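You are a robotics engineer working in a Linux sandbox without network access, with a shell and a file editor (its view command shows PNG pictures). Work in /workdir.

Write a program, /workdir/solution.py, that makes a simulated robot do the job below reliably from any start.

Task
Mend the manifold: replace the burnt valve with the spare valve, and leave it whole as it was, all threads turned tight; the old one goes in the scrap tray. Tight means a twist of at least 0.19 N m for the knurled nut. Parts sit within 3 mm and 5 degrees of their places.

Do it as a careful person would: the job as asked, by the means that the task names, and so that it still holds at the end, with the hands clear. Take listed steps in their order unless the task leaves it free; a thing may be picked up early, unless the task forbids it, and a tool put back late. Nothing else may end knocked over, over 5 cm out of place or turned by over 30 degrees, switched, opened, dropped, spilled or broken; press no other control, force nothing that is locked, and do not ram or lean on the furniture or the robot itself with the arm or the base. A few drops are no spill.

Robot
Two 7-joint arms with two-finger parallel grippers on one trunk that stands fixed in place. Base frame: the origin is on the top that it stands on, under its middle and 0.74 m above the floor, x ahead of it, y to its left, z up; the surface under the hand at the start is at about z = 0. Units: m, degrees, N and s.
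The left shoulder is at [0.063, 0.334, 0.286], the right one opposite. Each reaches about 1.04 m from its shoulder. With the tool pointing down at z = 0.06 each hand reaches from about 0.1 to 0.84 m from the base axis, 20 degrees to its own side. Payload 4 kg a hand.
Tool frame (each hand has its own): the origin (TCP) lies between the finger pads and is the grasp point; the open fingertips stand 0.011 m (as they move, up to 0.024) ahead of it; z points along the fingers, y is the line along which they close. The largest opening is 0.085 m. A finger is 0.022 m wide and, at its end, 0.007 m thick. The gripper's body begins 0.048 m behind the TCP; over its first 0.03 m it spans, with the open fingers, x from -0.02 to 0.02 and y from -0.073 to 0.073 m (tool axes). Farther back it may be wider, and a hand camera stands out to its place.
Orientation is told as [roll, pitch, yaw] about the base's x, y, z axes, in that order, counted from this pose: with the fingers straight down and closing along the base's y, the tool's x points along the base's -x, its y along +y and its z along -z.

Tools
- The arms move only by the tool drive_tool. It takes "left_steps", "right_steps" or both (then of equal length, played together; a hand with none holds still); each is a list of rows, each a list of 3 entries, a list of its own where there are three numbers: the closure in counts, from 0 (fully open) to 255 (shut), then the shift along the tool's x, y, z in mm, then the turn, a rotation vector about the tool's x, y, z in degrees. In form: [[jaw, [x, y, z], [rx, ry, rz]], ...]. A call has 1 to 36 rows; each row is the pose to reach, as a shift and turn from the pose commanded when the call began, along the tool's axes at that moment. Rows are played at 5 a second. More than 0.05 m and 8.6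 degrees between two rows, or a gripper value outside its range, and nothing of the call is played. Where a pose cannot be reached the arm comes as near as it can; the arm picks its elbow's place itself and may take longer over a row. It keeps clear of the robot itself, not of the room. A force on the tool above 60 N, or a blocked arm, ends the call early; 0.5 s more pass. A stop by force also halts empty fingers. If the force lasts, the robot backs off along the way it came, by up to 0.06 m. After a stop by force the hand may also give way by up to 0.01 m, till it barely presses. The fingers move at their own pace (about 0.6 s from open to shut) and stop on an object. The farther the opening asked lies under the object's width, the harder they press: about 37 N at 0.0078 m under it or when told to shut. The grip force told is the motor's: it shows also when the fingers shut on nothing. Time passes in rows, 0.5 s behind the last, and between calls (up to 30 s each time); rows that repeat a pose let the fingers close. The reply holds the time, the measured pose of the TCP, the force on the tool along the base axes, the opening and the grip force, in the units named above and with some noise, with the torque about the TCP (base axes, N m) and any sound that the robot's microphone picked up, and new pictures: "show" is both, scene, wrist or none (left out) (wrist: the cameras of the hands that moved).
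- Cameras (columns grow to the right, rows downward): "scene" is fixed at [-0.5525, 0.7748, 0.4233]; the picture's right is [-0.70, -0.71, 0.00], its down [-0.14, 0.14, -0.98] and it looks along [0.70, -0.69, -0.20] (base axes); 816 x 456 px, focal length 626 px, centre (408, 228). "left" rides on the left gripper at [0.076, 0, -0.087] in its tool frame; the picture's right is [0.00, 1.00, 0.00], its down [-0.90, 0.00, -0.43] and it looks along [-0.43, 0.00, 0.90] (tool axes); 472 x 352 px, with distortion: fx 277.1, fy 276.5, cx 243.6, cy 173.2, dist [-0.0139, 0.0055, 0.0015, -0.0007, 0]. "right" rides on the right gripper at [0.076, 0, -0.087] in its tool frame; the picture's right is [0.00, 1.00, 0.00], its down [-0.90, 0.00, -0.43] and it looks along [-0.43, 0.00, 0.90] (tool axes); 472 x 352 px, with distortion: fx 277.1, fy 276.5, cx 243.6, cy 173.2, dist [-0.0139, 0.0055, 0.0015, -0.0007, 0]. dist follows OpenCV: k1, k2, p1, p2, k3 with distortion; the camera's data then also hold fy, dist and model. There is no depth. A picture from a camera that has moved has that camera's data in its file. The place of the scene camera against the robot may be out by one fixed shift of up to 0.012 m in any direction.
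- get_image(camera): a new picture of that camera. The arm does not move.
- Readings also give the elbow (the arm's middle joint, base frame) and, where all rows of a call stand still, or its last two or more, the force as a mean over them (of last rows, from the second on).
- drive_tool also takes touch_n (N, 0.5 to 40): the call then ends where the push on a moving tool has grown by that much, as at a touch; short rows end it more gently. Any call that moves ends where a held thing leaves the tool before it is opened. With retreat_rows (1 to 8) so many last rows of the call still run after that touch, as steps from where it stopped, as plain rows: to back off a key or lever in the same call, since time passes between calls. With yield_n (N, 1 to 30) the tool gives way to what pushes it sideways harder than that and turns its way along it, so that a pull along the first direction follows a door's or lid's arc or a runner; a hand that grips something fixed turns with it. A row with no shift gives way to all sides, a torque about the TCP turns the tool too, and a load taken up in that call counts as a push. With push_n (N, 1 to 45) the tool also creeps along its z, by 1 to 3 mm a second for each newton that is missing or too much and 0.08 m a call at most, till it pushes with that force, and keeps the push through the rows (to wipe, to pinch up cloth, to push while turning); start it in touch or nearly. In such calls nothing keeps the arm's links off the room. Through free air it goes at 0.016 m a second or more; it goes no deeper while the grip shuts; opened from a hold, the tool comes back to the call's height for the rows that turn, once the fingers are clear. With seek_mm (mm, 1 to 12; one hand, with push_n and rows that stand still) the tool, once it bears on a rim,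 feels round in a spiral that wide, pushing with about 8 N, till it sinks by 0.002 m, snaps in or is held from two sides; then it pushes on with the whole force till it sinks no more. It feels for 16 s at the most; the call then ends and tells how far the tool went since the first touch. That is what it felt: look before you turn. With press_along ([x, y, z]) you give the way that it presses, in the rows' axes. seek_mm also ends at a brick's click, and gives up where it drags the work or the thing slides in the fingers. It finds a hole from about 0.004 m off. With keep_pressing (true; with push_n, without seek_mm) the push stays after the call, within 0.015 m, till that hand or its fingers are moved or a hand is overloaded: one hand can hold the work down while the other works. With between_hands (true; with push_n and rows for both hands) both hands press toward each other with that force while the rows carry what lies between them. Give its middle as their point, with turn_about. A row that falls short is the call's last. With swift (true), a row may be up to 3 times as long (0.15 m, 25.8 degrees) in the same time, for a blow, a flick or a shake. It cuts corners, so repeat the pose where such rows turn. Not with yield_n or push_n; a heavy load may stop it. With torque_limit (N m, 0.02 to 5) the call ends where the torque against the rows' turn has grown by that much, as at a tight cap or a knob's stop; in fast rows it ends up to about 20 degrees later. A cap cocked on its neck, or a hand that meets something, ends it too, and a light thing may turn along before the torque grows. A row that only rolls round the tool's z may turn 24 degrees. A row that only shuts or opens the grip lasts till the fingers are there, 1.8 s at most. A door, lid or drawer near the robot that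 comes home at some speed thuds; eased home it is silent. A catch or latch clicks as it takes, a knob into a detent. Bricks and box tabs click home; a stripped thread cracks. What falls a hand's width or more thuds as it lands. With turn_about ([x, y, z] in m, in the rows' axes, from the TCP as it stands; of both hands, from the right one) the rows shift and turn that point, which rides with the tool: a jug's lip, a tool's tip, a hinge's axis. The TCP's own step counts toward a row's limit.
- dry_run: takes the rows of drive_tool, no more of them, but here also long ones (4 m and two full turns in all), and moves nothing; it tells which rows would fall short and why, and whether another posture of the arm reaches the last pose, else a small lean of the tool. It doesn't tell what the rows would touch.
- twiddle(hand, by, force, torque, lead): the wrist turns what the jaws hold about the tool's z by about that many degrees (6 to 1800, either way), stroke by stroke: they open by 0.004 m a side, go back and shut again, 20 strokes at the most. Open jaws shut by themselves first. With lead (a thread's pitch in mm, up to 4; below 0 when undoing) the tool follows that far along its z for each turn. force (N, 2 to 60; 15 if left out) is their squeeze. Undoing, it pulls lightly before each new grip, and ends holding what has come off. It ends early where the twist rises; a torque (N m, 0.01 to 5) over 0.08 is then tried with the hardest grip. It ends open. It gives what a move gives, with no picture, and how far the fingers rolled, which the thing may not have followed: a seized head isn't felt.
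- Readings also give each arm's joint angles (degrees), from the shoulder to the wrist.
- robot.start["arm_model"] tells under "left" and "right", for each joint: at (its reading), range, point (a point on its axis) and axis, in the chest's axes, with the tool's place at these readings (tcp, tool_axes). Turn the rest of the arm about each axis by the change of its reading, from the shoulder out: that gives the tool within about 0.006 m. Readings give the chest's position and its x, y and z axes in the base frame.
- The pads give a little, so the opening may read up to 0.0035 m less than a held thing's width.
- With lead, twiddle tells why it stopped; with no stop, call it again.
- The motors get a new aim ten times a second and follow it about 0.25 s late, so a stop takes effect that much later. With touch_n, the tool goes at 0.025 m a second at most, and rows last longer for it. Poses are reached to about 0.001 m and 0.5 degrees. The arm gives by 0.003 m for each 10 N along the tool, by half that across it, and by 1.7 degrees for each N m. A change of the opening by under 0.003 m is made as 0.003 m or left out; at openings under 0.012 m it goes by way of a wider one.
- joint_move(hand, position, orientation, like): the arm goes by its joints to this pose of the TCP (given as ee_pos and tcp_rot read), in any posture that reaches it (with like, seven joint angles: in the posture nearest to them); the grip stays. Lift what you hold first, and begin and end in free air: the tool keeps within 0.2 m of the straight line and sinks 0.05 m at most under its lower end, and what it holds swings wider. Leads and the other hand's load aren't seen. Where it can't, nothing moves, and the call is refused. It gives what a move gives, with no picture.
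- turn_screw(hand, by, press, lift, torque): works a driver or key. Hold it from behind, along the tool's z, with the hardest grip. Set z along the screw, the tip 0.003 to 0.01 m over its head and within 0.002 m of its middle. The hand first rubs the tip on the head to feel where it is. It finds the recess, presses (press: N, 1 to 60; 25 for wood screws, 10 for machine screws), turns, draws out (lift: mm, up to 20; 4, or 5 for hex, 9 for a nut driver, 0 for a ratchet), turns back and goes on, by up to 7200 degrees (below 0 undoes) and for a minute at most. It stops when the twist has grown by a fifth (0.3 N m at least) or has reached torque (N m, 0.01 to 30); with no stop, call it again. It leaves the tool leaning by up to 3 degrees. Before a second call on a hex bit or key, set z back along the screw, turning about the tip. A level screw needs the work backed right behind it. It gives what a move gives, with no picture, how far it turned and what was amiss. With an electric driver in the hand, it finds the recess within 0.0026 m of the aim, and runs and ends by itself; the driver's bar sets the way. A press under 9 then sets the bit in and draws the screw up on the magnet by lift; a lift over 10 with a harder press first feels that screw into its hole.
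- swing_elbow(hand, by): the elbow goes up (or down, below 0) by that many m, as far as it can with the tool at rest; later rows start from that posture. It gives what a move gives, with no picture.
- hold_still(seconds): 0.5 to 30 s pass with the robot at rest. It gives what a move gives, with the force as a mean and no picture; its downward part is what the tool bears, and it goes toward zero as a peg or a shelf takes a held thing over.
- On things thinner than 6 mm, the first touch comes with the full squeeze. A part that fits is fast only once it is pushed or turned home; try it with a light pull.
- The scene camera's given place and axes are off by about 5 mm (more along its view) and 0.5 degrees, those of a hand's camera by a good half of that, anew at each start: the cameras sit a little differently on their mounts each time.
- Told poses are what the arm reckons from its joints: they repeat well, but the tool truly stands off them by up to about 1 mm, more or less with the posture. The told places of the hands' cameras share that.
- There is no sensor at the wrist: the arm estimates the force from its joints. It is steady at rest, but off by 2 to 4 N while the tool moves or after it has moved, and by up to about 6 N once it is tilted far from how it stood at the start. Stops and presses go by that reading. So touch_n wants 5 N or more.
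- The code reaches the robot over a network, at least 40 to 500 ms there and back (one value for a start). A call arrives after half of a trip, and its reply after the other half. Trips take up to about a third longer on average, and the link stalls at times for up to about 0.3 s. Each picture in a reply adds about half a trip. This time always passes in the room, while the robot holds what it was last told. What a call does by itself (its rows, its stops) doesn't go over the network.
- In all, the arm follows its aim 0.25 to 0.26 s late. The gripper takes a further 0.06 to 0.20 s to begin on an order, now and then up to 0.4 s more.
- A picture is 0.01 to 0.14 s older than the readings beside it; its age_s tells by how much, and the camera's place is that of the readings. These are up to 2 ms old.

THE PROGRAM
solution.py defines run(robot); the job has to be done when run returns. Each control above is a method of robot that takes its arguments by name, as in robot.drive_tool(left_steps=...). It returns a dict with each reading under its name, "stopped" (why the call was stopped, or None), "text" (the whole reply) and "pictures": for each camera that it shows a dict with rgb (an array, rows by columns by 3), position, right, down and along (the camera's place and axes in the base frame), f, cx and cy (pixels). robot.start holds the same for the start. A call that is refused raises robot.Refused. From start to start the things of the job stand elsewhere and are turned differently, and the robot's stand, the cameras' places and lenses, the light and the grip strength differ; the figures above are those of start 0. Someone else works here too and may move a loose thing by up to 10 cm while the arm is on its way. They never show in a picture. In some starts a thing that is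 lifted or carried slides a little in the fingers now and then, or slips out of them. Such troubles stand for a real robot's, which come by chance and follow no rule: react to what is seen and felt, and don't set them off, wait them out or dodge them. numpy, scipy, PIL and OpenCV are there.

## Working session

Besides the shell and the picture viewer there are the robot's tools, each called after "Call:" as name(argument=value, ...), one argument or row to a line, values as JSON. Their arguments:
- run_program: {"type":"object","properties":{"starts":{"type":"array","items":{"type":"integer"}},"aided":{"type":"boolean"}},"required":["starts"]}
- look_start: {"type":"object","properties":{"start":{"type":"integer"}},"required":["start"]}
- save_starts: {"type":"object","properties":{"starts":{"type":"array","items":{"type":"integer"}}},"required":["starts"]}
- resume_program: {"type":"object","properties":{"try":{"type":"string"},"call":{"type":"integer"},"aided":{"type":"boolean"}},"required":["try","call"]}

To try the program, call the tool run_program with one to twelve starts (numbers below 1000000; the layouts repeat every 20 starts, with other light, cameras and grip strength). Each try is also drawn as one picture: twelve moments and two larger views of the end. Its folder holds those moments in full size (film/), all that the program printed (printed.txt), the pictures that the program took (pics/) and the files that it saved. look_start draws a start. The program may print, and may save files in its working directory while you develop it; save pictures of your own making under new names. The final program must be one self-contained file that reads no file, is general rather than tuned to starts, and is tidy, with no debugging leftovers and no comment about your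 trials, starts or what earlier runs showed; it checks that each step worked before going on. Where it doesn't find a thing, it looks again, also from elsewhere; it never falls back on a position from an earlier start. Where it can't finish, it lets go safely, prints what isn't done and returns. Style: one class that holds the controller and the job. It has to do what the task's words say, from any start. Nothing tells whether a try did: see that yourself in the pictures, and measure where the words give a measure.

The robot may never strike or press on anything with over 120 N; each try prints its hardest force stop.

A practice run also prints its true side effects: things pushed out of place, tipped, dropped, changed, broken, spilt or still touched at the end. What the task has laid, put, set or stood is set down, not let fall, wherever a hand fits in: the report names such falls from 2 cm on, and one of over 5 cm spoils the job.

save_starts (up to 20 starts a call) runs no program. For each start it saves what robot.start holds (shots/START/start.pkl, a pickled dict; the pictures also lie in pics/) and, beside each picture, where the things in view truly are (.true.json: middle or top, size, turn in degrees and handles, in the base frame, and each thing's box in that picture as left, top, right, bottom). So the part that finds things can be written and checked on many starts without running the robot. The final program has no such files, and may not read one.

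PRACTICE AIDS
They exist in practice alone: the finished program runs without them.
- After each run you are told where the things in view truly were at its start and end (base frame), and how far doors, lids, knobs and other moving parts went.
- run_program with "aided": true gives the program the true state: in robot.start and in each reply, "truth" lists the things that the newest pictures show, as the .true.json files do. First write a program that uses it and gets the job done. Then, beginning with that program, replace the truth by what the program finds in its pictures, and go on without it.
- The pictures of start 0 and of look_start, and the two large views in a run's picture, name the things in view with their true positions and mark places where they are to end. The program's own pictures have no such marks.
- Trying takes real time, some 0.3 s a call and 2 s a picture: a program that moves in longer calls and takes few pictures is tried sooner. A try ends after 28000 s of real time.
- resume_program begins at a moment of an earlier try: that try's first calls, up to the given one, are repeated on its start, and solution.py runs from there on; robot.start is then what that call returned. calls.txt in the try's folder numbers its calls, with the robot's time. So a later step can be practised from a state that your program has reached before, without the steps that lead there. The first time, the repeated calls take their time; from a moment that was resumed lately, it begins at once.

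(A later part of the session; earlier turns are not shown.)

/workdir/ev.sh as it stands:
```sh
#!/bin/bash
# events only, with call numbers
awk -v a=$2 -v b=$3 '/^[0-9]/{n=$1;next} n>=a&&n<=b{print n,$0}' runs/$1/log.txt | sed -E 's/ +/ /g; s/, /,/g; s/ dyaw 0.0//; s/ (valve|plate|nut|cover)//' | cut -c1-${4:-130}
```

```bash
cd /workdir && cat src/d_find.py
```

```text
    # ------------------------------------------------------------------ finding things

    def look(self):
        """Takes a picture with the working hand at rest, and notes the bare table that it shows."""
        self.drive([self.aim], show="wrist")
        view = self.make_view(self.side, self.reply)
        bare = cv2.erode(np.uint8(view.labels == TABLE), np.ones((3, 3), np.uint8))
        _, patches, sizes, _ = cv2.connectedComponentsWithStats(bare)
        bare = (bare > 0) & (sizes[patches, cv2.CC_STAT_AREA] > 3000)
        self.ground |= self.sample(bare, self.project(view, self.cells), False)
        return view

    def solids(self, *ignored):
        """The solid pieces of all known things but these, each with its corners in the base frame."""
        things = {**self.places, **({self.held: self.hand @ self.grip} if self.held else {})}
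        return [Record(name=name, colour=prism.colour, corners=placed(frame, corners_of([prism])))
                for name, frame in things.items() if name not in ignored
                for prism in SHAPES[name] if prism.z1 - prism.z0 > 0.002]

    def without_others(self, view, name):
        """The view with what the other known things account for marked as such."""
        labels = view.labels.copy()
        for solid in self.solids(name):
            hull = cv2.convexHull(np.round(self.project(view, solid.corners)).astype(np.int32))
            patch = cv2.dilate(cv2.fillConvexPoly(np.zeros_like(labels), hull, 1), np.ones((5, 5), np.uint8)) > 0
            fitting = LIKENESS[solid.colour or MIXED] > 0.45
            fitting[[GREY, DARK]] |= solid.colour != RED
            labels[patch & fitting[labels]] = KNOWN
            if solid.name == self.held:
                labels[patch] = HIDDEN
        return Record(**{**vars(view), "labels": labels})

    def guesses(self, view, name, near):
        """Rough poses for a loose thing. One that has fallen may lie any way up, and one that is lost at any slant."""
        margin = 0.02 if name in NUTS else 0.085
        allowed = cv2.distanceTransform(np.uint8(~self.ground), cv2.DIST_L2, 5) * CELL < margin
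        if near is not None:
            allowed &= norm(self.cells[..., :2] - near[:2, 3], axis=2) < 0.13
        turns, layers = [0], [self.cells[allowed]]
        if name in self.fallen:
            relief = self.relief(name)
            turns, layers = [0, 180, 90, -90], [(self.cells + relief[..., None] * (0, 0, 1))[allowed]]
        if name in self.lost:
            perch = cv2.dilate(relief, np.ones((13, 13))) - 0.006
            turns += [40, 140, -40, -140]
            layers += [(self.cells + perch[..., None] * (0, 0, 1))[allowed & (perch > relief)]]
        turns = [turn for turn in turns if turn >= 0 or name not in NUTS]
        return [frame for turn, places in product(turns, layers) for frame in self.scan(view, name, turn, places)]

    def locate(self, view, name, near=None):
        """The best sighting of a loose thing, or None."""
        lost, relief = name in self.lost, self.relief(name) * (name in self.fallen)
        view = view if lost else self.without_others(view, name)
        others = [middle_of(other, frame) for other, frame in self.places.items()
                  if other != name and TRAY not in (name, other)]
        sightings, needed = [], 0.85 if lost else 0.7 if name in self.fallen else 0.45 if name == "manifold" else 0.6
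        for guess in ([] if near is None else [near]) + self.guesses(view, name, near):
            spin = 0 if name in NUTS and abs(guess[2, 2]) > 0.9 else 8
            seen = self.refine(view, name, guess, (0.006, 0.006, 0, 0, 0, spin))
            uneven = np.ptp(relief[tuple(self.cell_of(placed(guess, self.outline(name, 0.004))).T)])
            if seen.edges < 0.85 and (lost or uneven):
                propped = self.refine(view, name, seen.frame, (0.006, 0.006, 0.004, 8, 8, spin))
                lowest = placed(propped.frame, self.models[name].corners)[:, 2].min()
                seen = propped if propped.edges > seen.edges + 0.12 and lowest > -0.003 else seen
            seen.score += 0.05 * (guess is near)
            taken = any(norm(middle - middle_of(name, seen.frame)) < 0.012 for middle in others)
            if seen.edges > needed and seen.colours > 0.65 and not taken:
                sightings.append(seen)
        best, known = max(sightings, key=lambda seen: seen.score, default=None), self.places.get(name)
        if best and known is not None and name in (COVER, TRAY) and best.frame[:3, 0] @ known[:3, 0] < 0:
            best.frame = best.frame @ pose(yaw=180)
        return best

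    def post_views(self):
        """Pictures from one high place after another, all over the table."""
        for side, x, y, yaw in POSTS:
            post = pose((x, y, HIGH), yaw)
            if apart(self.aims[side], post)[0] < 0.01:
                working, self.side = self.side, side
                view = self.look()
                self.side = working
                yield view
                continue
            self.use(side)
            self.rise()
            if self.reaches(post):
                self.travel(post)
                yield self.look()

    def survey(self):
        """Finds the manifold, the tray and the spare valve, maps the free table, and measures the manifold."""
        sightings = {name: [] for name in ("manifold", TRAY, SPARE)}
        for count, view in enumerate(self.post_views(), 1):
            for name, found in sightings.items():
                found += filter(None, [self.locate(view, name)])
            if count >= 5 and all(sightings.values()):
                break
        for name, found in sightings.items():
            if not found:
                raise RuntimeError(f"the {name} was not found")
            self.places[name] = max(found, key=lambda seen: seen.score).frame
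            self.claim_ground(name)
        self.use("left")
        self.measure_manifold()

    def claim_ground(self, name):
        """Counts the table under and just around a known thing as table."""
        corners = self.models[name].corners
        local = placed(inv(self.places[name]), self.cells)
        near = (local > corners.min(axis=0) - 0.02) & (local < corners.max(axis=0) + 0.02)
        self.ground |= near[..., :2].all(axis=2)

    def measure_manifold(self):
        """Looks at the manifold from all round, which gives both its exact place and the camera's."""
        rough = self.places["manifold"]
        middle = self.middle_yaw("left", rough)
        views = []
        self.travel(pose((*rough[:2, 3], 0.23), middle - 135))
        for height, yaw in ((0.23, -135), (0.155, -135), (0.155, -45), (0.155, 45), (0.155, 135), (0.23, 45)):
            self.move(pose((*rough[:2, 3], height), middle + yaw))
            views.append(self.look())
        fits = []
        for turn in (0, 180):
            self.mounts["left"] = np.eye(4)
            fit = self.fit(views, "manifold", rough @ pose(yaw=turn), (0.005, 0.005, 0, 0, 0, 4),
                           (14, 10, 6, 4, 3, 2, 2), calibrate=True)
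            fits.append(Record(**vars(fit), mount=self.mounts["left"]))
        best = max(fits, key=lambda fit: fit.edges + fit.colours)
        if best.edges < 0.65:
            self.mounts["left"] = np.eye(4)
            raise RuntimeError("the manifold could not be measured")
        del self.places["manifold"]
        self.places["foot"], self.mounts["left"] = best.frame, best.mount
        self.flip = 0 if abs(wrapped(heading(best.frame) - middle)) < 120 else 180
        self.seats = {name: raised(best.frame, STACK_FOOT + level * PLATE_PITCH) for level, name in enumerate(STACK)}
        self.seats.update({name: best.frame @ pose((x, 0, COVER_TOP)) for name, x in NUTS.items()})
        self.places.update(self.seats)
        self.seats[SPARE] = self.seats[SCRAP]

    def on_rods(self, name):
        frame = self.places[name]
        in_line = norm((frame - self.seats[name])[:2, 3]) < SEATED and tilt(frame) < 10
        return name != self.held and in_line and frame[2, 3] > STACK_FOOT - SEATED

    def see_on_rods(self, name):
        """Looks down on the manifold; gives the pose of the part uppermost on the rods or their tips, or None."""
        seat = self.seats[name]
        self.travel(backed(seat @ pose(yaw=self.flip), CARRY))
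        view = self.look()
        slacks = [(0.001, 0.001, 0.004, *turns) for turns in ([(0, 0, 0)] if name in NUTS else [(0, 0, 1), (1, 1, 1)])]
        heights = np.arange(0, ROD_TIP - seat[2, 3], 0.006)
        fits = [self.refine(view, name, raised(seat, height), slack) for height, slack in product(heights, slacks)]
        good = [fit for fit in fits if fit.edges > 0.68 and fit.colours > 0.55
                and norm((fit.frame - seat)[:2, 3]) < 0.003 and (fit.frame - seat)[2, 3] > -SEATED]
        if name in self.fallen and name not in NUTS:
            perches = [raised(seat, ROD_TIP - 0.003 - seat[2, 3]) @ pose(roll=roll) for roll in (-30, -10, 10, 30)]
            fits = [self.refine(view, name, perch, (0.003, 0.003, 0.004, 8, 3, 3), seat) for perch in perches]
            good += [fit for fit in fits if fit.edges > 0.85 and fit.colours > 0.65]
        return max(good, key=lambda fit: fit.score).frame if good else None

    def search(self, name):
        """Looks for a thing that is not where it was: on the rods, from where the hand is, then from all over."""
        self.rise()
        if name in self.seats and norm((self.places[name] - self.seats[name])[:2, 3]) < 0.03:
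            frame = self.see_on_rods(name)
            if frame is not None:
                self.places[name] = frame
                return
        found = []
        for count, view in enumerate(chain([self.look()], self.post_views())):
            found += filter(None, [self.locate(view, name)])
            best = max(found, key=lambda seen: seen.score, default=None)
            if best and (min(best.edges, best.colours) > 0.85 or count >= 5):
                break
        if not found:
            if name in self.seats:
                (self.lost if name in self.fallen else self.fallen).add(name)
            raise RuntimeError(f"the {name} was not found")
        self.places[name] = best.frame

    def level_camera(self, view, name):
        """Corrects the height of a camera by a plate that lies in its picture."""
        frame = self.places[name]
        seen = self.refine(view, name, frame, (0.006, 0.006, 0.004, 0, 0, 4))
        if seen.edges > 0.9 and tilt(frame) % 90 < 1:
            camera = raised(view.camera @ self.mounts[view.side], (frame - seen.frame)[2, 3])
            self.mounts[view.side] = inv(view.camera) @ camera

    def still_there(self, name):
        """Looks at a loose thing again and notes its pose; tells whether it has stayed put."""
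        known, view = self.places[name], self.look()
        if self.side == "right" and name not in NUTS:
            self.level_camera(view, name)
        seen = self.locate(view, name, known)
        if not seen:
            self.search(name)
            return False
        self.places[name] = seen.frame
        distance, angle = apart(known, seen.frame)
        return distance < 0.004 and angle < 6

    def measure_grip(self):
        """Sees how the held part sits in the fingers, since it may have slid; tells whether that was made out."""
        view = self.look()
        tips, best = view.hand @ pose((0, 0, -0.015)), None
        for dz, pitch, dx in product((0, -0.006, -0.012), (0, -8, 8), (0, -0.007, 0.007)):
            start = tips @ pose((dx, 0, dz), pitch=pitch) @ inv(tips) @ view.hand @ self.grip
            seen = self.refine(view, self.held, start, (0.004, 0.0005, 0.004, 0.3, 5, 0.3), view.hand)
            best = seen if best is None or seen.edges > best.edges + 0.04 else best
            if best.edges > 0.87:
                break
        if best.edges > 0.65:
            self.grip = inv(view.hand) @ best.frame
        return best.edges > 0.65

    # ------------------------------------------------------------------ room for the hand

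    def relief(self, *ignored):
        """A map of the height of all known things but these."""
        heights = np.zeros(self.ground.shape)
        for solid in self.solids(*ignored):
            hull = cv2.convexHull(self.cell_of(solid.corners)[:, ::-1].astype(np.int32))
            patch = np.zeros_like(heights)
            cv2.fillConvexPoly(patch, hull, solid.corners[:, 2].max())
            if solid.name == TRAY:
                patch[cv2.erode(patch, np.ones((5, 5))) > 0] = TRAY_FLOOR
            heights = np.maximum(heights, patch.round(3))
        return heights

    def obstacles(self, *ignored):
        """For each height that things have, a map of the distance to what is at least that high."""
        unknown = cv2.morphologyEx(np.uint8(self.ground), cv2.MORPH_CLOSE, np.ones((3, 3))) == 0
        heights = np.where(unknown, 0.29, self.relief(*ignored))
        levels = np.unique(heights)
        maps = [cv2.distanceTransform(np.uint8(heights < level), cv2.DIST_L2, 5) * CELL for level in levels]
        return Record(levels=levels, maps=np.array(maps + [np.ones_like(maps[0])]))

    def cell_of(self, points):
        cells = np.round((points[..., :2] - (GRID_X[0], GRID_Y[0])) / CELL).astype(int)
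        return np.clip(cells, 0, np.array(self.ground.shape) - 1)

    def clearance(self, frames, points, obstacles):
        """For each pose, how far sideways the points riding on it stay from anything as high as they are."""
        points = points @ frames[:, :3, :3].transpose(0, 2, 1) + frames[:, None, :3, 3]
        level = np.searchsorted(obstacles.levels, np.maximum(points[..., 2] - 0.002, 0.001))
        cells = self.cell_of(points)
        return obstacles.maps[level, cells[..., 0], cells[..., 1]].min(axis=1)

    def room_to_come(self, hands, points, obstacles):
        """For each pose of a hand, the least clearance there and on the way down to it."""
        way = [hands, hands @ pose((0, 0, 0.045)), backed(hands, 0.12), backed(hands, CARRY)]
        return np.min([self.clearance(frames, points, obstacles) for frames in way], axis=0)

    def hand_points(self, opening, held=None):
        """Points on the outside of the fingers, the gripper, its camera and what it holds."""
        half = opening / 2
        bends = (half + 0.008, -0.023), (half + 0.018, 0.01), (0.072, 0.048), (0.072, 0.078)
        profile = np.vstack([np.linspace(lower, upper, 4) for lower, upper in zip(bends, bends[1:])])
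        points = [(x, sign * y, z) for y, z in profile for x in (-0.013, 0.013) for sign in (-1, 1)]
        points += product((-0.02, 0.02), np.linspace(-0.06, 0.06, 7), [0.048])
        points += product(np.linspace(-0.11, -0.03, 5), np.linspace(-0.04, 0.04, 5), (0.072, 0.13))
        points += [point for z in (0.08, 0.17, 0.26) for point in circle(0.046, 12, z)]
        if held:
            points += list(placed(self.grip, self.outline(held, 0)))
        return np.array(points)

    def outline(self, name, margin):
        """Points all through the box that holds a thing with that margin."""
        corners = self.models[name].corners
        low, high = corners.min(axis=0) - margin, corners.max(axis=0) + margin
        return np.array(list(product(*(np.linspace(a, b, 2 + int((b - a) / 0.02)) for a, b in zip(low, high)))))

    def in_range(self, side, hands):
        """A quick test of which hand poses lie within an arm's length and its last joint's range."""
        stretch = norm(hands[:, :3, 3] + WRIST * hands[:, :3, 2] - SHOULDERS[side], axis=1)
        yaws = np.degrees(np.arctan2(-hands[:, 0, 1], hands[:, 1, 1]))
        return (stretch > 0.245) & (stretch < 0.715) & (np.abs(wrapped(yaws - self.middle_yaw(side, hands))) < 152)

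    def first_reachable(self, hands, later=None):
        """The index of the first hand pose that the working arm can come down to (and then to the later one)."""
        self.rise()
        for _ in range(2):
            obstacles, refused = self.obstacles(self.held), []
            for index, hand in enumerate(hands):
                if len(refused) == 15:
                    break
                if any(distance < 0.04 and angle < 4 for distance, angle in (apart(hand, other) for other in refused)):
                    continue
                way = [*self.route(backed(hand, CARRY), obstacles), raised(hand, -0.003), backed(hand, CARRY)]
                if self.reaches(*way, *([] if later is None else [backed(later[index], CARRY), later[index]])):
                    return index
                refused.append(hand)
            if not self.untwist():
                break
        return None

    def plain_hold(self):
        """The hand's pose in a part's frame for the grip with which it is fitted."""
        return pose((0, 0, FINGERTIP + 0.004), self.flip)

    def holds(self, name):
        """The ways to take a loose part, the better first: each an arm and poses of its hand in the part's frame.

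        A nut that is not upright is best taken with a lean from which the hand can turn it by a quarter.
        """
        over = turned_over(name, self.places[name])
        rest = lying(name, over)
        turns, shifts, height = (self.flip, self.flip + 180), (0,), 0.004
        if name in NUTS and over in (0, 180):
            ahead = heading(self.places["foot"]) - heading(self.places[name] @ inv(rest))
            turns = ahead + np.array(sorted(range(-150, 181, 30), key=abs))
        elif name not in NUTS:
            shifts = (0.02, -0.02, 0) if over == 180 and name != SCRAP else (0, 0.02, -0.02)
            height = 0.022 if abs(over) == 90 else height

        def hold(lean, shift, turn, along=0.0, height=height):
            tips = (along, 0, height + 0.011 * abs(np.sin(np.radians(lean))))
            return inv(rest) @ pose((shift, 0, 0), turn) @ pose(tips, pitch=lean) @ pose((0, 0, FINGERTIP))

        groups = [(side, [hold(*choice) for choice in product(leans, shifts, turns)])
                  for leans, side in product(((0, 12, -12), (22, -22, 30, -30, 42)), SHOULDERS)]
        if name in NUTS and over == 180:
            groups.insert(0, ("left", [hold(60, 0, turn, -0.0055, 0.002) for turn in turns]))
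        elif name in NUTS and over:
            groups.insert(0, ("left", [hold(-30, 0, 90 + over, 0, 0.002), hold(60, 0, 90 - over, -0.004, 0.002)]))
        return [(side, np.array(holds)) for side, holds in groups]

    def plan_grasp(self, name):
        """Chooses the arm for picking a loose part up; gives the hand's pose in the part's frame, or None."""
        frame, obstacles = self.places[name], self.obstacles(name)
        points = self.hand_points(self.width_of(name, frame) + SPREAD)
        for needed, (side, holds) in product((0.008, 0.001), self.holds(name)):
            hands = frame @ holds
            usable = self.in_range(side, hands) & (self.room_to_come(hands, points, obstacles) >= needed)
            if usable.any():
                self.use(side)
                index = self.first_reachable(hands[usable])
                if index is not None:
                    return holds[usable][index]
        return None

    def ways_out(self, name, obstacles):
        """The shifts along which a hemmed-in part can slide, those that give it most room first."""
        frame, outline, worth = self.places[name], self.outline(name, 0), {}
        for distance, direction in product((0.05, 0.08, 0.12), circle(1, 12)):
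            way = np.array([pose(gone * direction) @ raised(frame, 0.003) for gone in np.linspace(0.03, distance, 6)])
            room = self.clearance(way, outline, obstacles)
            head_room = self.clearance(np.array([pose((*way[-1, :2, 3], 0.07))]), np.zeros((1, 3)), obstacles)[0]
            stretch = min(norm((way[-1, :3, 3] - shoulder)[:2]) for shoulder in SHOULDERS.values())
            if room.min() > 0 and stretch < 0.6:
                worth[tuple(distance * direction)] = min(head_room, 0.1) + 2 * min(room[-1], 0.04) - 0.2 * distance
        return [np.array(shift) for shift in sorted(worth, key=worth.get, reverse=True)]

    def plan_drag(self, name):
        """Chooses the arm; gives the pose of its shut hand on a hemmed-in part, and the shift that frees it."""
        obstacles, points = self.obstacles(name), self.hand_points(0)
        middle = raised(pose(middle_of(name, self.places[name])), 0.005)
        hands = np.array([middle @ pose(yaw=yaw, pitch=lean) @ pose((-0.011 * np.sign(lean), 0, FINGERTIP))
                          for lean in (0, 15, -15, 30, -30, 45) for yaw in range(0, 360, 30)])
        approach = [backed(hands, 0.12), backed(hands, CARRY)]
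        for shift, side in product(self.ways_out(name, obstacles)[:8], SHOULDERS):
            way = [pose(share * shift) @ hands for share in np.linspace(0, 1, 5)]
            room = np.min([self.clearance(frames, points, obstacles) for frames in approach + way], axis=0)
            usable = self.in_range(side, hands) & self.in_range(side, way[-1]) & (room > 0.001)
            if usable.any():
                self.use(side)
                index = self.first_reachable(hands[usable], way[-1][usable])
                if index is not None:
                    return hands[usable][index], shift
        raise RuntimeError(f"the {name} lies where no hand can get at it")

    def best_rest(self):
        """The way up, as near to upright as the grip allows, in which the held part can be set down."""
        turns = (0, 90, -90, 180) if self.held in NUTS else (0, 50, -50, 180)
        points = placed(inv(self.grip), self.hand_points(self.opening))
        lowest = [min(placed(lying(self.held, turn), points)[:, 2].min(), -0.006) for turn in turns]
        return lying(self.held, turns[np.argmax(lowest)])

    def plan_spot(self):
        """A free place near the manifold for the held part, where the left hand can take it up again."""
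        name, foot, rest = self.held, self.places["foot"], self.best_rest()
        obstacles = self.obstacles(name)
        places = self.cells[::4, ::4][self.ground[::4, ::4]]
        places = places[norm(places - foot[:3, 3], axis=1) < 0.7]
        choices = np.arange(-180, 180, 30) if name in NUTS else np.arange(-120, 121, 30)
        turns = np.repeat(choices, len(places))
        spots = np.repeat([pose(yaw=heading(foot) + turn) for turn in choices], len(places), axis=0)
        spots[:, :3, 3] = np.tile(places, (len(choices), 1))
        hands, later = spots @ rest @ inv(self.grip), spots @ self.plain_hold()
        if name in NUTS and tilt(rest) > 45:
            later = spots @ pose(yaw=180 * (rest[0, 2] < -0.7)) @ pose((0.014, 0, 0.023), pitch=60)
        stretch = norm(spots[:, :2, 3] - SHOULDERS["left"][:2], axis=1)
        room = self.clearance(spots, self.outline(name, 0.02) * (1, 1, 0), obstacles)
        usable = self.in_range(self.side, hands) & self.in_range("left", later) & (stretch > 0.27) & (stretch < 0.67)
        usable &= room > 0.008
        spots, hands, later, turns, room = (each[usable] for each in (spots, hands, later, turns, room))
        points = self.hand_points(self.opening + SPREAD)
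        room = np.min([room, *(self.room_to_come(frames, points, obstacles) for frames in (hands, later))], axis=0)
        head_room = self.clearance(spots, np.array([(0, 0, 0.07)]), obstacles)
        repeats = sum(norm((spots - spot)[:, :2, 3], axis=1) < 0.04 for spot in self.parked[name])
        cost = (norm(spots[:, :3, 3] - foot[:3, 3], axis=1) + 0.0005 * np.abs(turns) + 0.1 * repeats
                - 8 * np.minimum(room, 0.025) - 2.5 * np.minimum(head_room, 0.15))
        order = [index for index in np.argsort(cost) if room[index] > 0.008]
        index = self.first_reachable(hands[order], later[order] if self.side == "left" else None)
        if index is None:
            raise RuntimeError(f"there is no room to set the {name} down")
        return spots[order[index]] @ rest
```

```bash
cd /workdir && cat src/e_job.py
```

```text
    # ------------------------------------------------------------------ picking up and setting down

    @staticmethod
    def width_of(name, frame=np.eye(4)):
        """How far apart the fingers are on a part that they took from above in that pose."""
        if name in NUTS:
            return 0.027
        return 0.0165 if abs(turned_over(name, frame)) == 90 else 0.042

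    def in_tray(self, name):
        """Whether a part lies wholly inside the tray."""
        corners = placed(inv(self.places[TRAY]) @ self.places[name], self.models[name].corners)
        return (np.abs(corners[:, :2]) < (0.09, 0.055)).all() and corners[:, 2].min() < 0.012

    def drag_clear(self, name):
        """Presses the shut fingers on a part that is hemmed in, and draws it out into the open."""
        self.fumbles = 0
        hand, shift = self.plan_drag(name)
        self.jaws[self.side] = 255
        self.travel(backed(hand, CARRY))
        if not self.still_there(name):
            return
        self.move(raised(hand, 0.04))
        self.feel_to(raised(hand, -0.01), 6)
        self.drive(self.path(self.aim, pose(shift) @ self.aim, 0.005), push_n=10,
                   press_along=(TOOL_AXES @ -self.aim[2, :3]).tolist())
        self.places[name] = pose(shift) @ self.places[name]
        self.fallen.add(name)
        self.move(raised(self.aim, 0.04))
        self.rise()
        self.still_there(name)

    def pick_up(self, name):
        """Takes a loose part, once it has been seen to lie still from near; tells whether its grip is known."""
        self.untwist()
        for count in range(8):
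            frame = self.places[name]
            askew = tilt(frame @ inv(lying(name, turned_over(name, frame)))) > 20 and frame[2, 3] < 0.06
            hold, width = None if askew or self.fumbles > 1 else self.plan_grasp(name), self.width_of(name, frame)
            if hold is None:
                self.drag_clear(name)
                continue
            self.jaws[self.side] = self.jaw_for(width + SPREAD)
            self.travel(backed(self.places[name] @ hold, CARRY))
            if not self.still_there(name):
                continue
            self.move(self.places[name] @ hold @ pose((0, 0, 0.045)))
            if count < 4 and not self.still_there(name):
                continue
            hand = self.places[name] @ hold
            self.fumbles += 1
            self.move(hand @ pose((0, 0, 0.025)))
            if self.feel_to(hand, 12, 0.005) and apart(self.hand, hand)[0] > 0.004:
                raise RuntimeError(f"the fingers met something on their way to the {name}")
            self.close_on(name, width)
            self.fumbles = 0
            self.lost.discard(name)
            self.rise()
            return self.measure_grip()
        raise RuntimeError(f"the {name} does not lie still")

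    def fetch(self, name):
        """Gets a loose part into the left hand with the plain grip, first moving or righting it if need be."""
        for _ in range(7):
            known = self.pick_up(name)
            offset, slant = norm(self.grip[:2, 3]), tilt(self.grip)
            if name == SCRAP:
                fitting = slant < 7 or slant > 173
            else:
                ahead = name in NUTS or abs(wrapped(heading(self.grip) - self.flip)) < 90
                fitting = slant < 7 and offset < 0.004 and ahead
            if known and fitting and self.side == "left":
                return
            if known and name not in (SCRAP, *NUTS) and slant > 160 and offset > 0.012:
                self.hand_over()
            self.park()
        raise RuntimeError(f"the {name} could not be gripped squarely")

    def hand_over(self):
        """Rights a plate that is held upside down by passing it to the other hand, which takes it from above."""
        name, width = self.held, self.width_of(self.held)
        self.travel(MEETING[self.side])
        self.untwist()
        self.swing_to(pose((0.36, 0, HIGH), heading(MEETING[self.side]), 88), LEVEL_POSTURE)
        if not self.measure_grip():
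            raise RuntimeError(f"the {name} sits askew in the fingers")
        part = self.places[name] = self.hand @ self.grip
        free_end = -np.sign(inv(self.grip)[0, 3]) * 0.02
        hands = [part @ pose((free_end, 0, FINGERTIP + 0.004), turn) for turn in (0, 180)]
        hand = min(hands, key=lambda choice: choice[2, 0])
        holder, grip = self.side, self.grip
        self.side, self.held = OTHER[holder], None
        try:
            self.jaws[self.side] = self.jaw_for(width + SPREAD)
            self.swing_to(hand @ pose((0, 0, 0.18)), LEVEL_POSTURE)
            self.move(hand @ pose((0, 0, 0.04)))
            self.feel_to(hand, 12, 0.005)
            self.close_on(name, width)
            holder, grip = self.side, self.grip
        finally:
            self.part_hands(holder, name, grip)

    def part_hands(self, holder, name, grip):
        """Takes the empty hand away from a plate, and turns the one that holds it upright again."""
        self.side = OTHER[holder]
        try:
            self.open_to(self.width_of(name) + SPREAD)
            self.move(self.aim @ pose((0, 0, 0.18)), 0.03)
            self.swing_to(self.rest_pose(self.side))
        finally:
            self.side, self.held, self.grip = holder, name, grip
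        self.swing_to(MEETING[holder])

    def set_down(self, spot, lean=np.eye(4)):
        """Lowers the held part until the surface bears it, and lets go."""
        name, corners = self.held, self.models[self.held].corners
        self.travel(backed(spot @ lean @ inv(self.grip), CARRY))
        self.move(raised(spot @ lean @ inv(self.grip), 0.04))
        known = self.measure_grip() and tilt(spot) < 5
        hand = spot @ lean @ inv(self.grip)
        self.move(raised(hand, 0.025))
        for force in (6, 10):
            self.feel_to(raised(hand, -0.007), force, 0.005)
            if placed(self.hand @ self.grip, corners)[:, 2].min() < placed(spot, corners)[:, 2].min() + 0.007:
                break
        else:
            if known:
                self.ground[tuple(self.cell_of(placed(spot, self.outline(name, 0.002))).T)] = False
                raise RuntimeError(f"something is in the way under the {name}")
        if not known:
            self.fallen.add(name)
        self.open_to(self.opening + 0.012)
        self.places[name] = spot
        self.move(self.aim @ pose((0, 0, 0.05)), 0.02)

    def park(self):
        name = self.held
        self.parked[name].append(self.plan_spot())
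        self.set_down(self.parked[name][-1])
        self.places[name] = self.settled(name)
        self.still_there(name)
        self.rise()

    def clear_away(self, name):
        """Moves a part that has fallen on or against the manifold to a free place."""
        if norm((self.places[name] - self.places["foot"])[:2, 3]) < 0.1 or self.places[name][2, 3] > 0.03:
            self.pick_up(name)
            self.park()

    def settled(self, name):
        """The pose in which a part that was let go is expected to lie."""
        frame = self.places[name]
        if name in NUTS and turned_over(name, frame) in (0, 180):
            return pose((*frame[:2, 3], 0)) @ lying(name, turned_over(name, frame))
        if name not in NUTS and 40 < tilt(frame) < 60:
            return pose((*frame[:2, 3], 0), np.degrees(np.arctan2(frame[1, 0], frame[0, 0])))
        return frame

    # ------------------------------------------------------------------ nuts

    def nut_hand(self, name, height, turn):
        """The hand on a nut whose underside is at that height, turned from the middle of its range."""
        seat = self.seats[name]
        return pose((*seat[:2, 3], height + FINGERTIP + 0.0045), self.middle_yaw("left", seat) + turn)

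    def stroke(self, angle, release=True):
        """Shuts on a nut and turns it clockwise by the angle; with release, opens and turns back."""
        start, count = self.aim, int(np.ceil(abs(angle) / 24))
        sink = THREAD_PITCH * angle / 360
        shares = np.arange(count + 1) / count
        frames = [start @ pose((0, 0, -sink * share), -angle * share) for share in shares]
        jaws = [255] * len(frames)
        if release:
            frames += [frames[-1]] + [start @ pose((0, 0, -sink), -angle * share) for share in shares[::-1]]
            jaws += [255] + [self.jaw_for(0.037)] * len(shares)
        self.drive(frames, jaws)

    def comes_along(self):
        """Pulls lightly on the gripped nut; tells whether it came along, and goes back if it did not."""
        start, height = self.aim, self.hand[2, 3]
        self.drive(self.path(start, raised(start, 0.0045), 0.002))
        if self.hand[2, 3] > height + 0.0025:
            return True
        self.drive(self.path(self.aim, start, 0.003))
        return False

    def turn_back(self, angle):
        self.open_to(0.037)
        self.drive([self.aim @ pose(yaw=turn) for turn in np.linspace(0, angle, 1 + int(np.ceil(abs(angle) / 24)))[1:]])

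    def unscrew(self, name):
        if not self.on_rods(name):
            return self.clear_away(name)
        height = min(self.places[name][2, 3], THREAD_START)
        self.jaws["left"] = self.jaw_for(0.038)
        start = self.nut_hand(name, height, -STROKE / 2)
        self.travel(backed(start, CARRY))
        self.move(start, 0.02)
        for _ in range(int((THREAD_START - height) / THREAD_PITCH * 360 / STROKE - 0.5)):
            self.stroke(-STROKE)
        for _ in range(6):
            self.stroke(-STROKE, release=False)
            self.places[name] = raised(self.seats[name], self.hand[2, 3] - start[2, 3] + height - COVER_TOP)
            self.close_on(name, self.width_of(name))
            if self.comes_along():
                self.rise()
                self.measure_grip()
                self.park()
                return
            self.turn_back(-STROKE)
        raise RuntimeError(f"the {name} does not come off")

    def screw_on(self, name):
        if not self.on_rods(name):
            self.fetch(name)
            self.start_thread(name)
        height = self.places[name][2, 3]
        self.jaws["left"] = self.jaw_for(0.038)
        start = self.nut_hand(name, height, STROKE / 2)
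        if self.aim[2, 3] > CARRY - 0.01:
            self.travel(backed(start, CARRY))
        self.move(start, 0.02)
        for _ in range(int((height - COVER_TOP - 0.0006) / THREAD_PITCH * 360 / STROKE)):
            self.stroke(STROKE)
        self.tighten(name)

    def start_thread(self, name):
        """Sets the held nut on its rod and gives it a first turn; lets go only once the thread holds it."""
        seat = self.seats[name]
        for _ in range(3):
            yaw = self.middle_yaw("left", seat) + STROKE / 2 + heading(self.grip)
            self.enter_rods(pose(seat[:3, 3], yaw), THREAD_START, 7)
            axis, start = pose(seat[:3, 3]), self.aim
            self.drive([axis @ pose((0, 0, -THREAD_PITCH * turn / 360), -turn) @ inv(axis) @ start
                        for turn in np.arange(8, STROKE + 1, 8)])
            if not self.comes_along():
                self.open_to(0.038)
                self.places[name] = raised(seat, THREAD_START - COVER_TOP - THREAD_PITCH * STROKE / 360)
                return
        raise RuntimeError(f"the {name} does not take the thread")

    def tighten(self, name):
        """Turns a nut home until it has borne the twist in two grips, and sees that it is down."""
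        self.places[name] = self.seats[name]
        torque, borne = TIGHT, 0
        for _ in range(7):
            self.move(self.nut_hand(name, COVER_TOP + 0.001, 0), 0.02)
            self.settle(self.robot.twiddle(hand="left", by=540, force=20, torque=torque, lead=THREAD_PITCH * 1000))
            self.jaws["left"] = self.jaw_for(0.039)
            if "rose to the torque" in (self.reply["stopped"] or ""):
                borne += 1
            else:
                torque = max(TIGHT_ENOUGH, torque - 0.03)
            wrist_roll = self.reply["left_joint angles"][6]
            if abs(wrist_roll) > 60:
                self.turn_back(wrist_roll)
            if borne == 2:
                return self.confirm_seated(name)
        raise RuntimeError(f"the {name} does not come tight")

    # ------------------------------------------------------------------ plates

    def enter_rods(self, seat, floor, force):
        """Lines the held part up over the rod tips and lowers it onto them, at most to the floor height."""
        hover = raised(seat, ROD_TIP + 0.006 - seat[2, 3])
        self.travel(backed(hover @ inv(self.grip), CARRY))
        for attempt in range(4):
            self.move(raised(hover, 0.006) @ inv(self.grip), 0.02)
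            if not self.measure_grip() or tilt(self.grip) > 12:
                raise RuntimeError(f"the {self.held} sits askew in the fingers")
            self.move(hover @ inv(self.grip))
            for _ in range(3):
                error = (hover - self.hand @ self.grip)[:3, 3] * (1, 1, 0)
                if norm(error) > 0.0005:
                    self.drive([pose(0.8 * error) @ self.aim])
            self.feel_to(raised(self.aim, floor - 0.004 - hover[2, 3]), force, 0.003)
            if attempt and (self.hand @ self.grip)[2, 3] > ROD_TIP - 0.003:
                self.drive([self.aim] * 3, push_n=8, seek_mm=4)
            if (self.hand @ self.grip)[2, 3] < ROD_TIP - 0.003:
                return
        raise RuntimeError(f"the {self.held} does not go onto the rods")

    def confirm_seated(self, name):
        frame = self.see_on_rods(name)
        if frame is None or (frame - self.seats[name])[2, 3] > SEATED:
            raise RuntimeError(f"the {name} is not down in its place")
        self.places[name] = self.seats[name]

    def lift_off(self, name):
        """Draws the uppermost plate off the rods."""
        self.use("left")
        self.jaws["left"] = self.jaw_for(self.width_of(name) + SPREAD)
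        frame = self.see_on_rods(name)
        if frame is None:
            raise RuntimeError(f"the {name} is not seen on top of the stack")
        seat = self.seats[name]
        self.places[name] = frame if frame[2, 3] > seat[2, 3] + SEATED else seat
        self.move(self.places[name] @ self.plain_hold(), 0.02)
        self.close_on(name, self.width_of(name))
        self.rise()
        self.measure_grip()

    def take_off(self, name):
        if not self.on_rods(name):
            return self.clear_away(name)
        self.lift_off(name)
        self.park()

    def put_on(self, name):
        seat = self.seats[name]
        if self.on_rods(name):
            if self.places[name][2, 3] < seat[2, 3] + SEATED:
                return self.confirm_seated(name)
            self.lift_off(name)
        else:
            self.fetch(name)
        self.enter_rods(seat, ROD_TIP - 0.008, 12)
        for force in (10, 16, 22):
            gap = (self.hand @ self.grip - seat)[2, 3]
            self.feel_to(raised(self.aim, -gap - 0.005), force, 0.005)
            if (self.hand @ self.grip - seat)[2, 3] < 0.002:
                break
        self.open_to(self.width_of(name) + SPREAD)
        self.places[name] = seat
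        self.confirm_seated(name)

    def sight_tray(self):
        """Finds the tray anew from beside it, where the held part does not hide it."""
        for _ in range(5):
            tray = self.places[TRAY]
            posts = np.array([pose((*tray[:2, 3], CARRY + 0.02), yaw) @ pose((-0.02, beside, 0))
                              for yaw in range(0, 360, 20) for beside in (-0.14, 0.14)])
            room = self.clearance(posts, self.hand_points(self.opening, self.held), self.obstacles(self.held))
            posts = sorted(posts[self.in_range(self.side, posts) & (room > 0.015)],
                           key=lambda post: np.dot(apart(post, self.aim), (1, 0.002)))
            post = next((post for post in posts[:10] if self.reaches(post)), None)
            if post is not None:
                self.travel(post)
            if self.still_there(TRAY) and self.still_there(TRAY):
                return
        raise RuntimeError("the scrap tray does not lie still")

    def scrap(self, name):
        if self.in_tray(name):
            return
        if self.on_rods(name):
            self.lift_off(name)
        else:
            self.fetch(name)
        self.sight_tray()
        tray, rest = self.places[TRAY], self.best_rest()
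        outward = tray[:3, 3] * (1, 1, 0) - SHOULDERS[self.side] * (1, 1, 0)
        across = np.cross((0, 0, 1), outward / norm(outward))
        options, shifts = [], [(0, 0), *product((0.01, -0.01), (0.007, -0.007))]
        for lean, (x, y), turn in product((0, 4, 8, 12, 18, 25), shifts, (0, 180)):
            spot = tray @ pose((x, y, TRAY_FLOOR), turn) @ pose((0.0105, 0, 0)) @ rest
            options.append((spot, twist(np.r_[0, 0, 0, lean * across @ spot[:3, :3]])))
        hands = np.array([spot @ lean @ inv(self.grip) for spot, lean in options])
        room = self.clearance(hands, self.hand_points(0.053), self.obstacles(name, TRAY))
        usable = np.flatnonzero(self.in_range(self.side, hands))
        usable = sorted(usable, key=lambda index: room[index] < 0.004)
        index = self.first_reachable(hands[usable])
        if index is None:
            raise RuntimeError("the hand cannot get into the scrap tray")
        self.set_down(*options[usable[index]])
        self.rise()
        self.fallen.add(name)
        self.still_there(name)
        if not self.still_there(TRAY):
            self.sight_tray()
        if not self.in_tray(name):
            raise RuntimeError(f"the {name} is not in the scrap tray")

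    # ------------------------------------------------------------------ the job

    def make_ready(self, name):
        """Moves a part that the left hand cannot take with the plain grip to where it can."""
        hold = self.plan_grasp(name)
        if hold is None or self.side != "left" or not np.allclose(hold, self.plain_hold(), atol=1e-3):
            self.pick_up(name)
            self.park()
        self.use("left")

    def make_safe(self):
        """Sets down whatever is held and draws the open hand back."""
        if self.held:
            self.rise()
            self.park()
        if self.aim[2, 3] < CARRY - 0.002:
            self.open_to(self.opening + 0.012)
            self.rise()
        self.open_to(0.07)

    def attempt(self, action, name):
        """Carries a step out, and after a mishap finds the part again and goes on from there."""
        for count in range(9):
            try:
                if count:
                    self.make_safe()
                    if name in self.places and self.seats:
                        self.search(name)
                    self.use("left")
                self.untwist()
                action(*filter(None, [name]))
                return True
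            except (RuntimeError, ValueError, self.robot.Refused) as mishap:
                print(f"Setback: {mishap}.")
        return False

    def run(self):
        above = STACK[:STACK.index(SCRAP):-1]
        steps = [("unfolding the arms", self.unfold_arms, None), ("finding the things", self.survey, None),
                 ("laying the spare valve ready", self.make_ready, SPARE)]
        steps += [(f"unscrewing the {name}", self.unscrew, name) for name in NUTS]
        steps += [(f"taking off the {name}", self.take_off, name) for name in above]
        steps += [("scrapping the burnt valve", self.scrap, SCRAP)]
        steps += [(f"fitting the {name}", self.put_on, name) for name in (SPARE, *above[::-1])]
        steps += [(f"screwing on the {name}", self.screw_on, name) for name in NUTS]
        while steps and self.attempt(*steps[0][1:]):
            steps.pop(0)
        if not self.attempt(self.withdraw, None) and self.held:
            self.let_down()
        print("Not done: " + ", ".join(step[0] for step in steps) + "." if steps else "The manifold is mended.")

    def let_down(self):
        """Lowers the held part onto whatever is beneath it, lets go and draws the hand back."""
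        self.feel_to(raised(self.aim, FINGERTIP - self.aim[2, 3]), 8, 0.012)
        self.open_to(self.opening + 0.012)
        self.drive(self.path(self.aim, backed(self.aim, HIGH)))

    def withdraw(self):
        self.make_safe()
        self.move(backed(self.aim, max(self.aim[2, 3], 0.26)))


def run(robot):
    ManifoldMender(robot).run()
```

```bash
cd /workdir && cat src/z_dev.py x6.py x2.py ed.py tj.py
```

```text
# ---- development harness
import pickle, time, traceback, functools
class Tap:
    def __init__(s, robot):
        s.r=robot; s.start=robot.start; s.Refused=robot.Refused; s.n=0; s.f=open('log.txt','w'); s.truth=robot.start.get('truth'); s.t=0
        s.log=[('start',None,s.strip(robot.start))]
    def strip(s,r):
        r=dict(r); r['pictures']={k:{a:b for a,b in p.items() if a!='rgb'} for k,p in (r.get('pictures') or {}).items()}; return r
    def say(s,*a): s.f.write(' '.join(map(str,a))+'\n')
    def __getattr__(s,name):
        def call(**k):
            s.n+=1
            try: r=getattr(s.r,name)(**k)
            except s.Refused as e:
                s.log.append((name,k,str(e))); s.say(s.n,name,'REFUSED',e); raise
            s.log.append((name,k,s.strip(r)))
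            if r.get('pictures'): s.truth=r.get('truth')
            h=k.get('hand') or ('left' if 'left_steps' in k else 'right')
            opt={a:b for a,b in k.items() if 'steps' not in a and a not in('hand','position','orientation','like')}
            if name=='dry_run': s.say(s.n,'dry',h,r['text'][:200].replace('\n',' '))
            else:
                s.t=r['time_s']
                ex={a:v for a,v in r.items() if not a.startswith(('left','right','chest','truth','pictures','text','stopped','time_s','stops so'))}
                s.say(s.n,name[:5],h[0],len(k.get(h+'_steps',[])),r['time_s'],r[h+'_ee_pos'],r[h+'_tcp_rot'],'F',r[h+'_contact_force'],'o',r[h+'_opening'],'q',[round(q) for q in r[h+'_joint angles']],opt or '',(r['stopped'] or '')[:110],ex or '')
            return r
        return call
def fmt(T): return '%s y%.1f t%.1f'%(np.round(T[:3,3]*1000,1).tolist(),heading(T),tilt(T))
class Dev(ManifoldMender):
    def true(s,name,T):
        n='knurled nut' if name in NUTS else name
        c=[t for t in (s.robot.truth or []) if t['name']==n and 'centre' in t]
        if not c: return ''
        off={'end cover':0,'feed plate':0.006,'knurled nut':0,'scrap tray':0}.get(n,-0.0105)
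        mine=placed(T,np.array([off,0,0.0085 if n!='scrap tray' else 0.015]))
        t=min(c,key=lambda t:norm(t['centre']-mine))
        return 'ERR %s dyaw %.1f ttilt %s'%(np.round((mine-t['centre'])*1000,1).tolist(),0 if name in NUTS else wrapped(heading(T)-t['yaw']-180),t['tilt'])
    def locate(s,view,name,*a,**k):
        o=super().locate(view,name,*a,**k)
        s.robot.say('   LOC',name,*( [fmt(o.frame),'e%.2f c%.2f'%(o.edges,o.colours),s.true(name,o.frame)] if o else ['none'])); return o
    def refine(s,*a):
        o=super().refine(*a); s.fits=getattr(s,'fits',[])+[o]; return o
    def best(s):
        o=max(s.fits,key=lambda o:o.edges); return 'n%d e%.2f c%.2f'%(len(s.fits),o.edges,o.colours)
    def measure_grip(s):
        s.fits=[]
        try: return super().measure_grip()
        finally:
            if s.fits: s.robot.say('   GRIP',s.held,fmt(s.grip),s.best(),s.true(s.held,s.hand@s.grip))
    def see_on_rods(s,name):
        s.fits=[]; o=super().see_on_rods(name)
        s.robot.say('   RODS',name,'none' if o is None else fmt(inv(s.seats[name])@o),s.best(),'' if o is None else s.true(name,o)); return o
    def measure_manifold(s):
        super().measure_manifold(); s.robot.say('   MANIFOLD',fmt(s.places['foot']),np.round(s.mounts['left'][:3,3]*1000,1),np.round(turn_of(s.mounts['left']),2))
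    def plan_grasp(s,name):
        o=super().plan_grasp(name); s.robot.say('   GRASP',name,s.side,'none' if o is None else fmt(o)); return o
    def plan_drag(s,name):
        o=super().plan_drag(name); s.robot.say('   DRAG',name,s.side,fmt(o[0]),o[1].round(3)); return o
    def plan_spot(s,*a):
        o=super().plan_spot(*a); s.robot.say('   SPOT',s.held,fmt(o)); return o
    def attempt(s,action,name):
        s.robot.say('=====',action.__name__,name); return super().attempt(action,name)
_print=print
def run(robot):
    global print
    tap=Tap(robot)
    shown=[]
    def print(*a):
        tap.say('!!!!!',*a); k=str(a)
        if 'CHAOS' not in k and 'dropped' not in k and shown.count(k)<1: _print(tap.n,*[str(x).replace('Setback: the ','')[:70] for x in a])
        shown.append(k)
    d=Dev(tap)
    try: d.run()
    except Exception: tap.say(traceback.format_exc()); _print('CRASH',traceback.format_exc()[-300:])
    finally:
        pickle.dump(tap.log,open('calls.pkl','wb')); tap.f.close(); cv2.imwrite('ground.png',np.uint8(d.ground)*255)

# chaos: let parts go right over the rods
import zlib
_drive=ManifoldMender.drive
def chaos_drive(s,frames,jaws=None,**o):
    if not hasattr(s,'rng'):
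        s.rng=np.random.default_rng(zlib.crc32(np.asarray(s.robot.start['pictures']['left']['rgb']).tobytes())+SEED); s.drops={}
    n=s.held
    if n and not jaws and not o and s.drops.get(n,0)<(1 if n in NUTS else NP) and 'foot' in s.places and s.rng.random()<(PN if n in NUTS else PP):
        f=s.aim; P=f@s.grip
        if ROD_TIP+0.002<P[2,3]<0.17 and norm((P-s.seats[n])[:2,3])<0.003 and tilt(f)<3:
            s.drops[n]=s.drops.get(n,0)+1
            r=s.rng
            f=pose((*r.normal(0,SIG,2),r.uniform(ROD_TIP+0.006,0.155)-P[2,3]))@f@pose(yaw=r.normal(0,1),pitch=r.normal(0,3),roll=r.normal(0,3))
            _drive(s,s.path(s.aim,f))
            s.held=None; _drive(s,[f,f,f],[s.jaw_for(s.opening+0.02)]*3); s.places[n]=s.hand@s.grip; s.fallen.add(n)
            r=s.robot.drive_tool(**{s.side+'_steps':[[s.jaws[s.side],[0,0,0],[0,0,0]]]*8},show='both')
            M=s.places['foot']; nm='knurled nut' if n in NUTS else n
            tr=[(np.round(placed(inv(M),np.array(t['centre']))*1000).tolist(),round(wrapped(t['yaw']-180-heading(M))),t['tilt']) for t in r['truth'] if t['name']==nm and 'centre' in t]
            print('CHAOS',n,np.round((inv(M)@s.places[n])[:3,3]*1000).tolist(),'->',tr)
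            raise RuntimeError('dropped')
    return _drive(s,frames,jaws,**o)
Dev.drive=chaos_drive
SEED=2; PN=0.3; PP=0.6; NP=1; SIG=0.0015

# chaos: let parts go near the manifold
import zlib
_drive=ManifoldMender.drive
def chaos_drive(s,frames,jaws=None,**o):
    if not hasattr(s,'rng'):
        s.rng=np.random.default_rng(zlib.crc32(np.asarray(s.robot.start['pictures']['left']['rgb']).tobytes())+SEED); s.drops={}
    n=s.held
    if n and not jaws and not o and len(frames)>1 and s.drops.get(n,0)<(2 if n in NUTS else 1) and 'foot' in s.places and s.rng.random()<(PN if n in NUTS else PP):
        fine=[s.aim]+list(frames); fine=[f for a,b in zip(fine,fine[1:]) for f in s.path(a,b,0.006)]
        ok=[k for k,f in enumerate(fine) if (f@s.grip)[2,3]>ROD_TIP+0.004 and (f@s.grip)[2,3]<0.2 and 0.002<norm((f@s.grip-s.seats[n])[:2,3])<RADIUS]
        if ok:
            s.drops[n]=s.drops.get(n,0)+1
            f=fine[s.rng.choice(ok)]; _drive(s,s.path(s.aim,f))
            s.held=None; _drive(s,[f,f,f],[s.jaw_for(s.opening+0.02)]*3); s.places[n]=s.hand@s.grip; s.fallen.add(n)
            r=s.robot.drive_tool(**{s.side+'_steps':[[s.jaws[s.side],[0,0,0],[0,0,0]]]*5},show='both')
            M=s.places['foot']; nm='knurled nut' if n in NUTS else n
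            tr=[(np.round(placed(inv(M),np.array(t['centre']))*1000).tolist(),round(wrapped(t['yaw']-180-heading(M))),t['tilt']) for t in r['truth'] if t['name']==nm and 'centre' in t]
            print('CHAOS',n,np.round((inv(M)@s.places[n])[:3,3]*1000).tolist(),'->',tr)
            raise RuntimeError('dropped')
    return _drive(s,frames,jaws,**o)
Dev.drive=chaos_drive
SEED=2; PN=0.5; PP=0.12; RADIUS=0.25
def sub(path,pairs):
    path='src/'+path
    s=open(path).read()
    for a,b in pairs:
        assert s.count(a)==1,(path,s.count(a),a[:60])
        s=s.replace(a,b)
    open(path,'w').write(s)
def cut(path,a,b,new):
    path='src/'+path
    s=open(path).read(); i=s.index(a); j=s.index(b,i) if b else len(s)
    open(path,'w').write(s[:i]+new+s[j:])
A,B,C,D,E,Z='a_head.py','b_motion.py','c_vision.py','d_find.py','e_job.py','z_dev.py'
import json,glob,os,pickle
from mont import mont
exec(open('final.py').read())
from PIL import Image
class Fake:
    Refused=Exception
    def __init__(s,start): s.start=start
S0=pickle.load(open('shots/0/start.pkl','rb'))
def cam(p):
    c=pose(p['position']); c[:3,:3]=Rotation.from_matrix(np.transpose([p['right'],p['down'],p['along']])).as_matrix(); return c
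REL=inv(ManifoldMender.pose_in(S0,'left'))@cam(S0['pictures']['left'])
def new(): return ManifoldMender(Fake(S0))
def view(v,run,f,opening=0.07):
    side=f.split('_')[1]
    p=json.load(open(f'runs/{run}/pics/{f}.json')); p['rgb']=np.array(Image.open(f'runs/{run}/pics/{f}.png').convert('RGB'))
    h=cam(p)@inv(REL)
    r={'pictures':{side:p},side+'_opening':opening,side+'_ee_pos':h[:3,3],side+'_tcp_rot':Rotation.from_matrix(h[:3,:3]).as_euler('xyz',degrees=True)}
    w=v.make_view(side,r)
    bare=cv2.erode(np.uint8(w.labels==TABLE),np.ones((3,3),np.uint8))
    _,patches,sizes,_=cv2.connectedComponentsWithStats(bare)
    bare=(bare>0)&(sizes[patches,cv2.CC_STAT_AREA]>3000)
    v.ground|=v.sample(bare,v.project(w,v.cells),False)
    return w
def names(run): return sorted((os.path.basename(f)[:-4] for f in glob.glob(f'runs/{run}/pics/*.png') if '000_' not in f),key=lambda f:int(f.split('_')[0]))
def fmt(T): return '%s y%.1f t%.1f'%(np.round(T[:3,3]*1000,1).tolist(),heading(T),tilt(T))
def sh(o): return 'none' if o is None else fmt(o.frame)+' e%.2f c%.2f s%.2f'%(o.edges,o.colours,o.score)
PAL=np.uint8([[150,190,210],[160,160,160],[20,20,20],[255,80,0],[0,200,0],[20,70,120],[0,220,255],[0,0,255],[255,0,255],[255,255,255]])
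```

```bash
cd /workdir && ls runs | grep 029 && ./ev.sh 029_start126 240 420 150 | head -70
```

```text
029_start124
029_start126
029_start129
029_start141
029_start142
029_start143
029_start147
029_start157
241 LOC spare [414.5,-249.5,17.7] y-73.1 t180.0 e1.00 c0.99 ERR [1.6,2.5,0.2] dyaw 179.9 ttilt 180
245 !!!!! Setback: the spare slipped out of the fingers.
249 LOC spare [419.3,-253.9,17.7] y-73.9 t180.0 e1.00 c0.90 ERR [1.2,2.1,0.2] dyaw -179.9 ttilt 180
254 GRASP spare right [-28.4,0.0,-11.3] y0.0 t158.0
256 LOC spare [419.4,-254.0,17.7] y-74.1 t180.0 e1.00 c0.89 ERR [1.3,1.9,0.2] dyaw 179.9 ttilt 180
258 LOC spare [418.7,-253.6,17.7] y-74.0 t180.0 e1.00 c0.99 ERR [0.6,2.3,0.2] dyaw -180.0 ttilt 180
263 GRIP spare [-22.7,1.4,-21.5] y0.0 t157.5 n1 e1.00 c0.98 ERR [0.8,2.8,0.7] dyaw -180.0 ttilt 180
264 SPOT spare [252.0,-290.0,17.7] y-60.6 t180.0
267 GRIP spare [-22.8,1.9,-21.4] y0.0 t157.4 n1 e1.00 c0.98 ERR [0.0,2.8,0.3] dyaw 179.5 ttilt 179
272 LOC spare [252.1,-290.3,17.7] y-60.4 t180.0 e1.00 c0.99 ERR [0.2,2.5,0.2] dyaw 179.6 ttilt 180
276 GRASP spare left [20.0,0.0,-8.8] y-180.0 t180.0
278 LOC spare [251.1,-295.1,17.7] y-60.9 t180.0 e1.00 c0.98 ERR [-0.8,-2.2,0.2] dyaw 179.1 ttilt 180
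279 GRASP spare left [20.0,0.0,-8.8] y-180.0 t180.0
281 LOC spare [250.9,-294.9,17.7] y-60.9 t180.0 e1.00 c0.99 ERR [-1.0,-2.1,0.2] dyaw 179.1 ttilt 180
283 LOC spare [251.1,-294.4,17.7] y-60.8 t180.0 e0.99 c0.94 ERR [-0.8,-1.5,0.2] dyaw 179.2 ttilt 180
288 GRIP spare [-20.2,0.0,-7.5] y-179.7 t179.8 n1 e1.00 c0.91 ERR [-0.7,-0.5,1.0] dyaw 179.4 ttilt 180
291 GRIP spare [-20.5,0.0,-8.5] y-179.8 t179.9 n1 e0.98 c0.94 ERR [-0.0,-0.1,0.2] dyaw 154.1 ttilt 92
299 !!!!! Setback: there is no room to set the spare down.
299 !!!!! Setback: there is no room to set the spare down.
299 !!!!! Setback: there is no room to set the spare down.
299 !!!!! Setback: there is no room to set the spare down.
299 !!!!! Setback: there is no room to set the spare down.
299 !!!!! Setback: there is no room to set the spare down.
299 !!!!! Setback: there is no room to set the spare down.
299 ===== withdraw None
299 !!!!! Setback: there is no room to set the spare down.
299 !!!!! Setback: there is no room to set the spare down.
299 !!!!! Setback: there is no room to set the spare down.
299 !!!!! Setback: there is no room to set the spare down.
299 !!!!! Setback: there is no room to set the spare down.
299 !!!!! Setback: there is no room to set the spare down.
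299 !!!!! Setback: there is no room to set the spare down.
299 !!!!! Setback: there is no room to set the spare down.
299 !!!!! Setback: there is no room to set the spare down.
302 !!!!! Not done: fitting the spare,fitting the feed plate,fitting the grey valve,fitting the end cover,screwing on the first nut,screwing on the se
```

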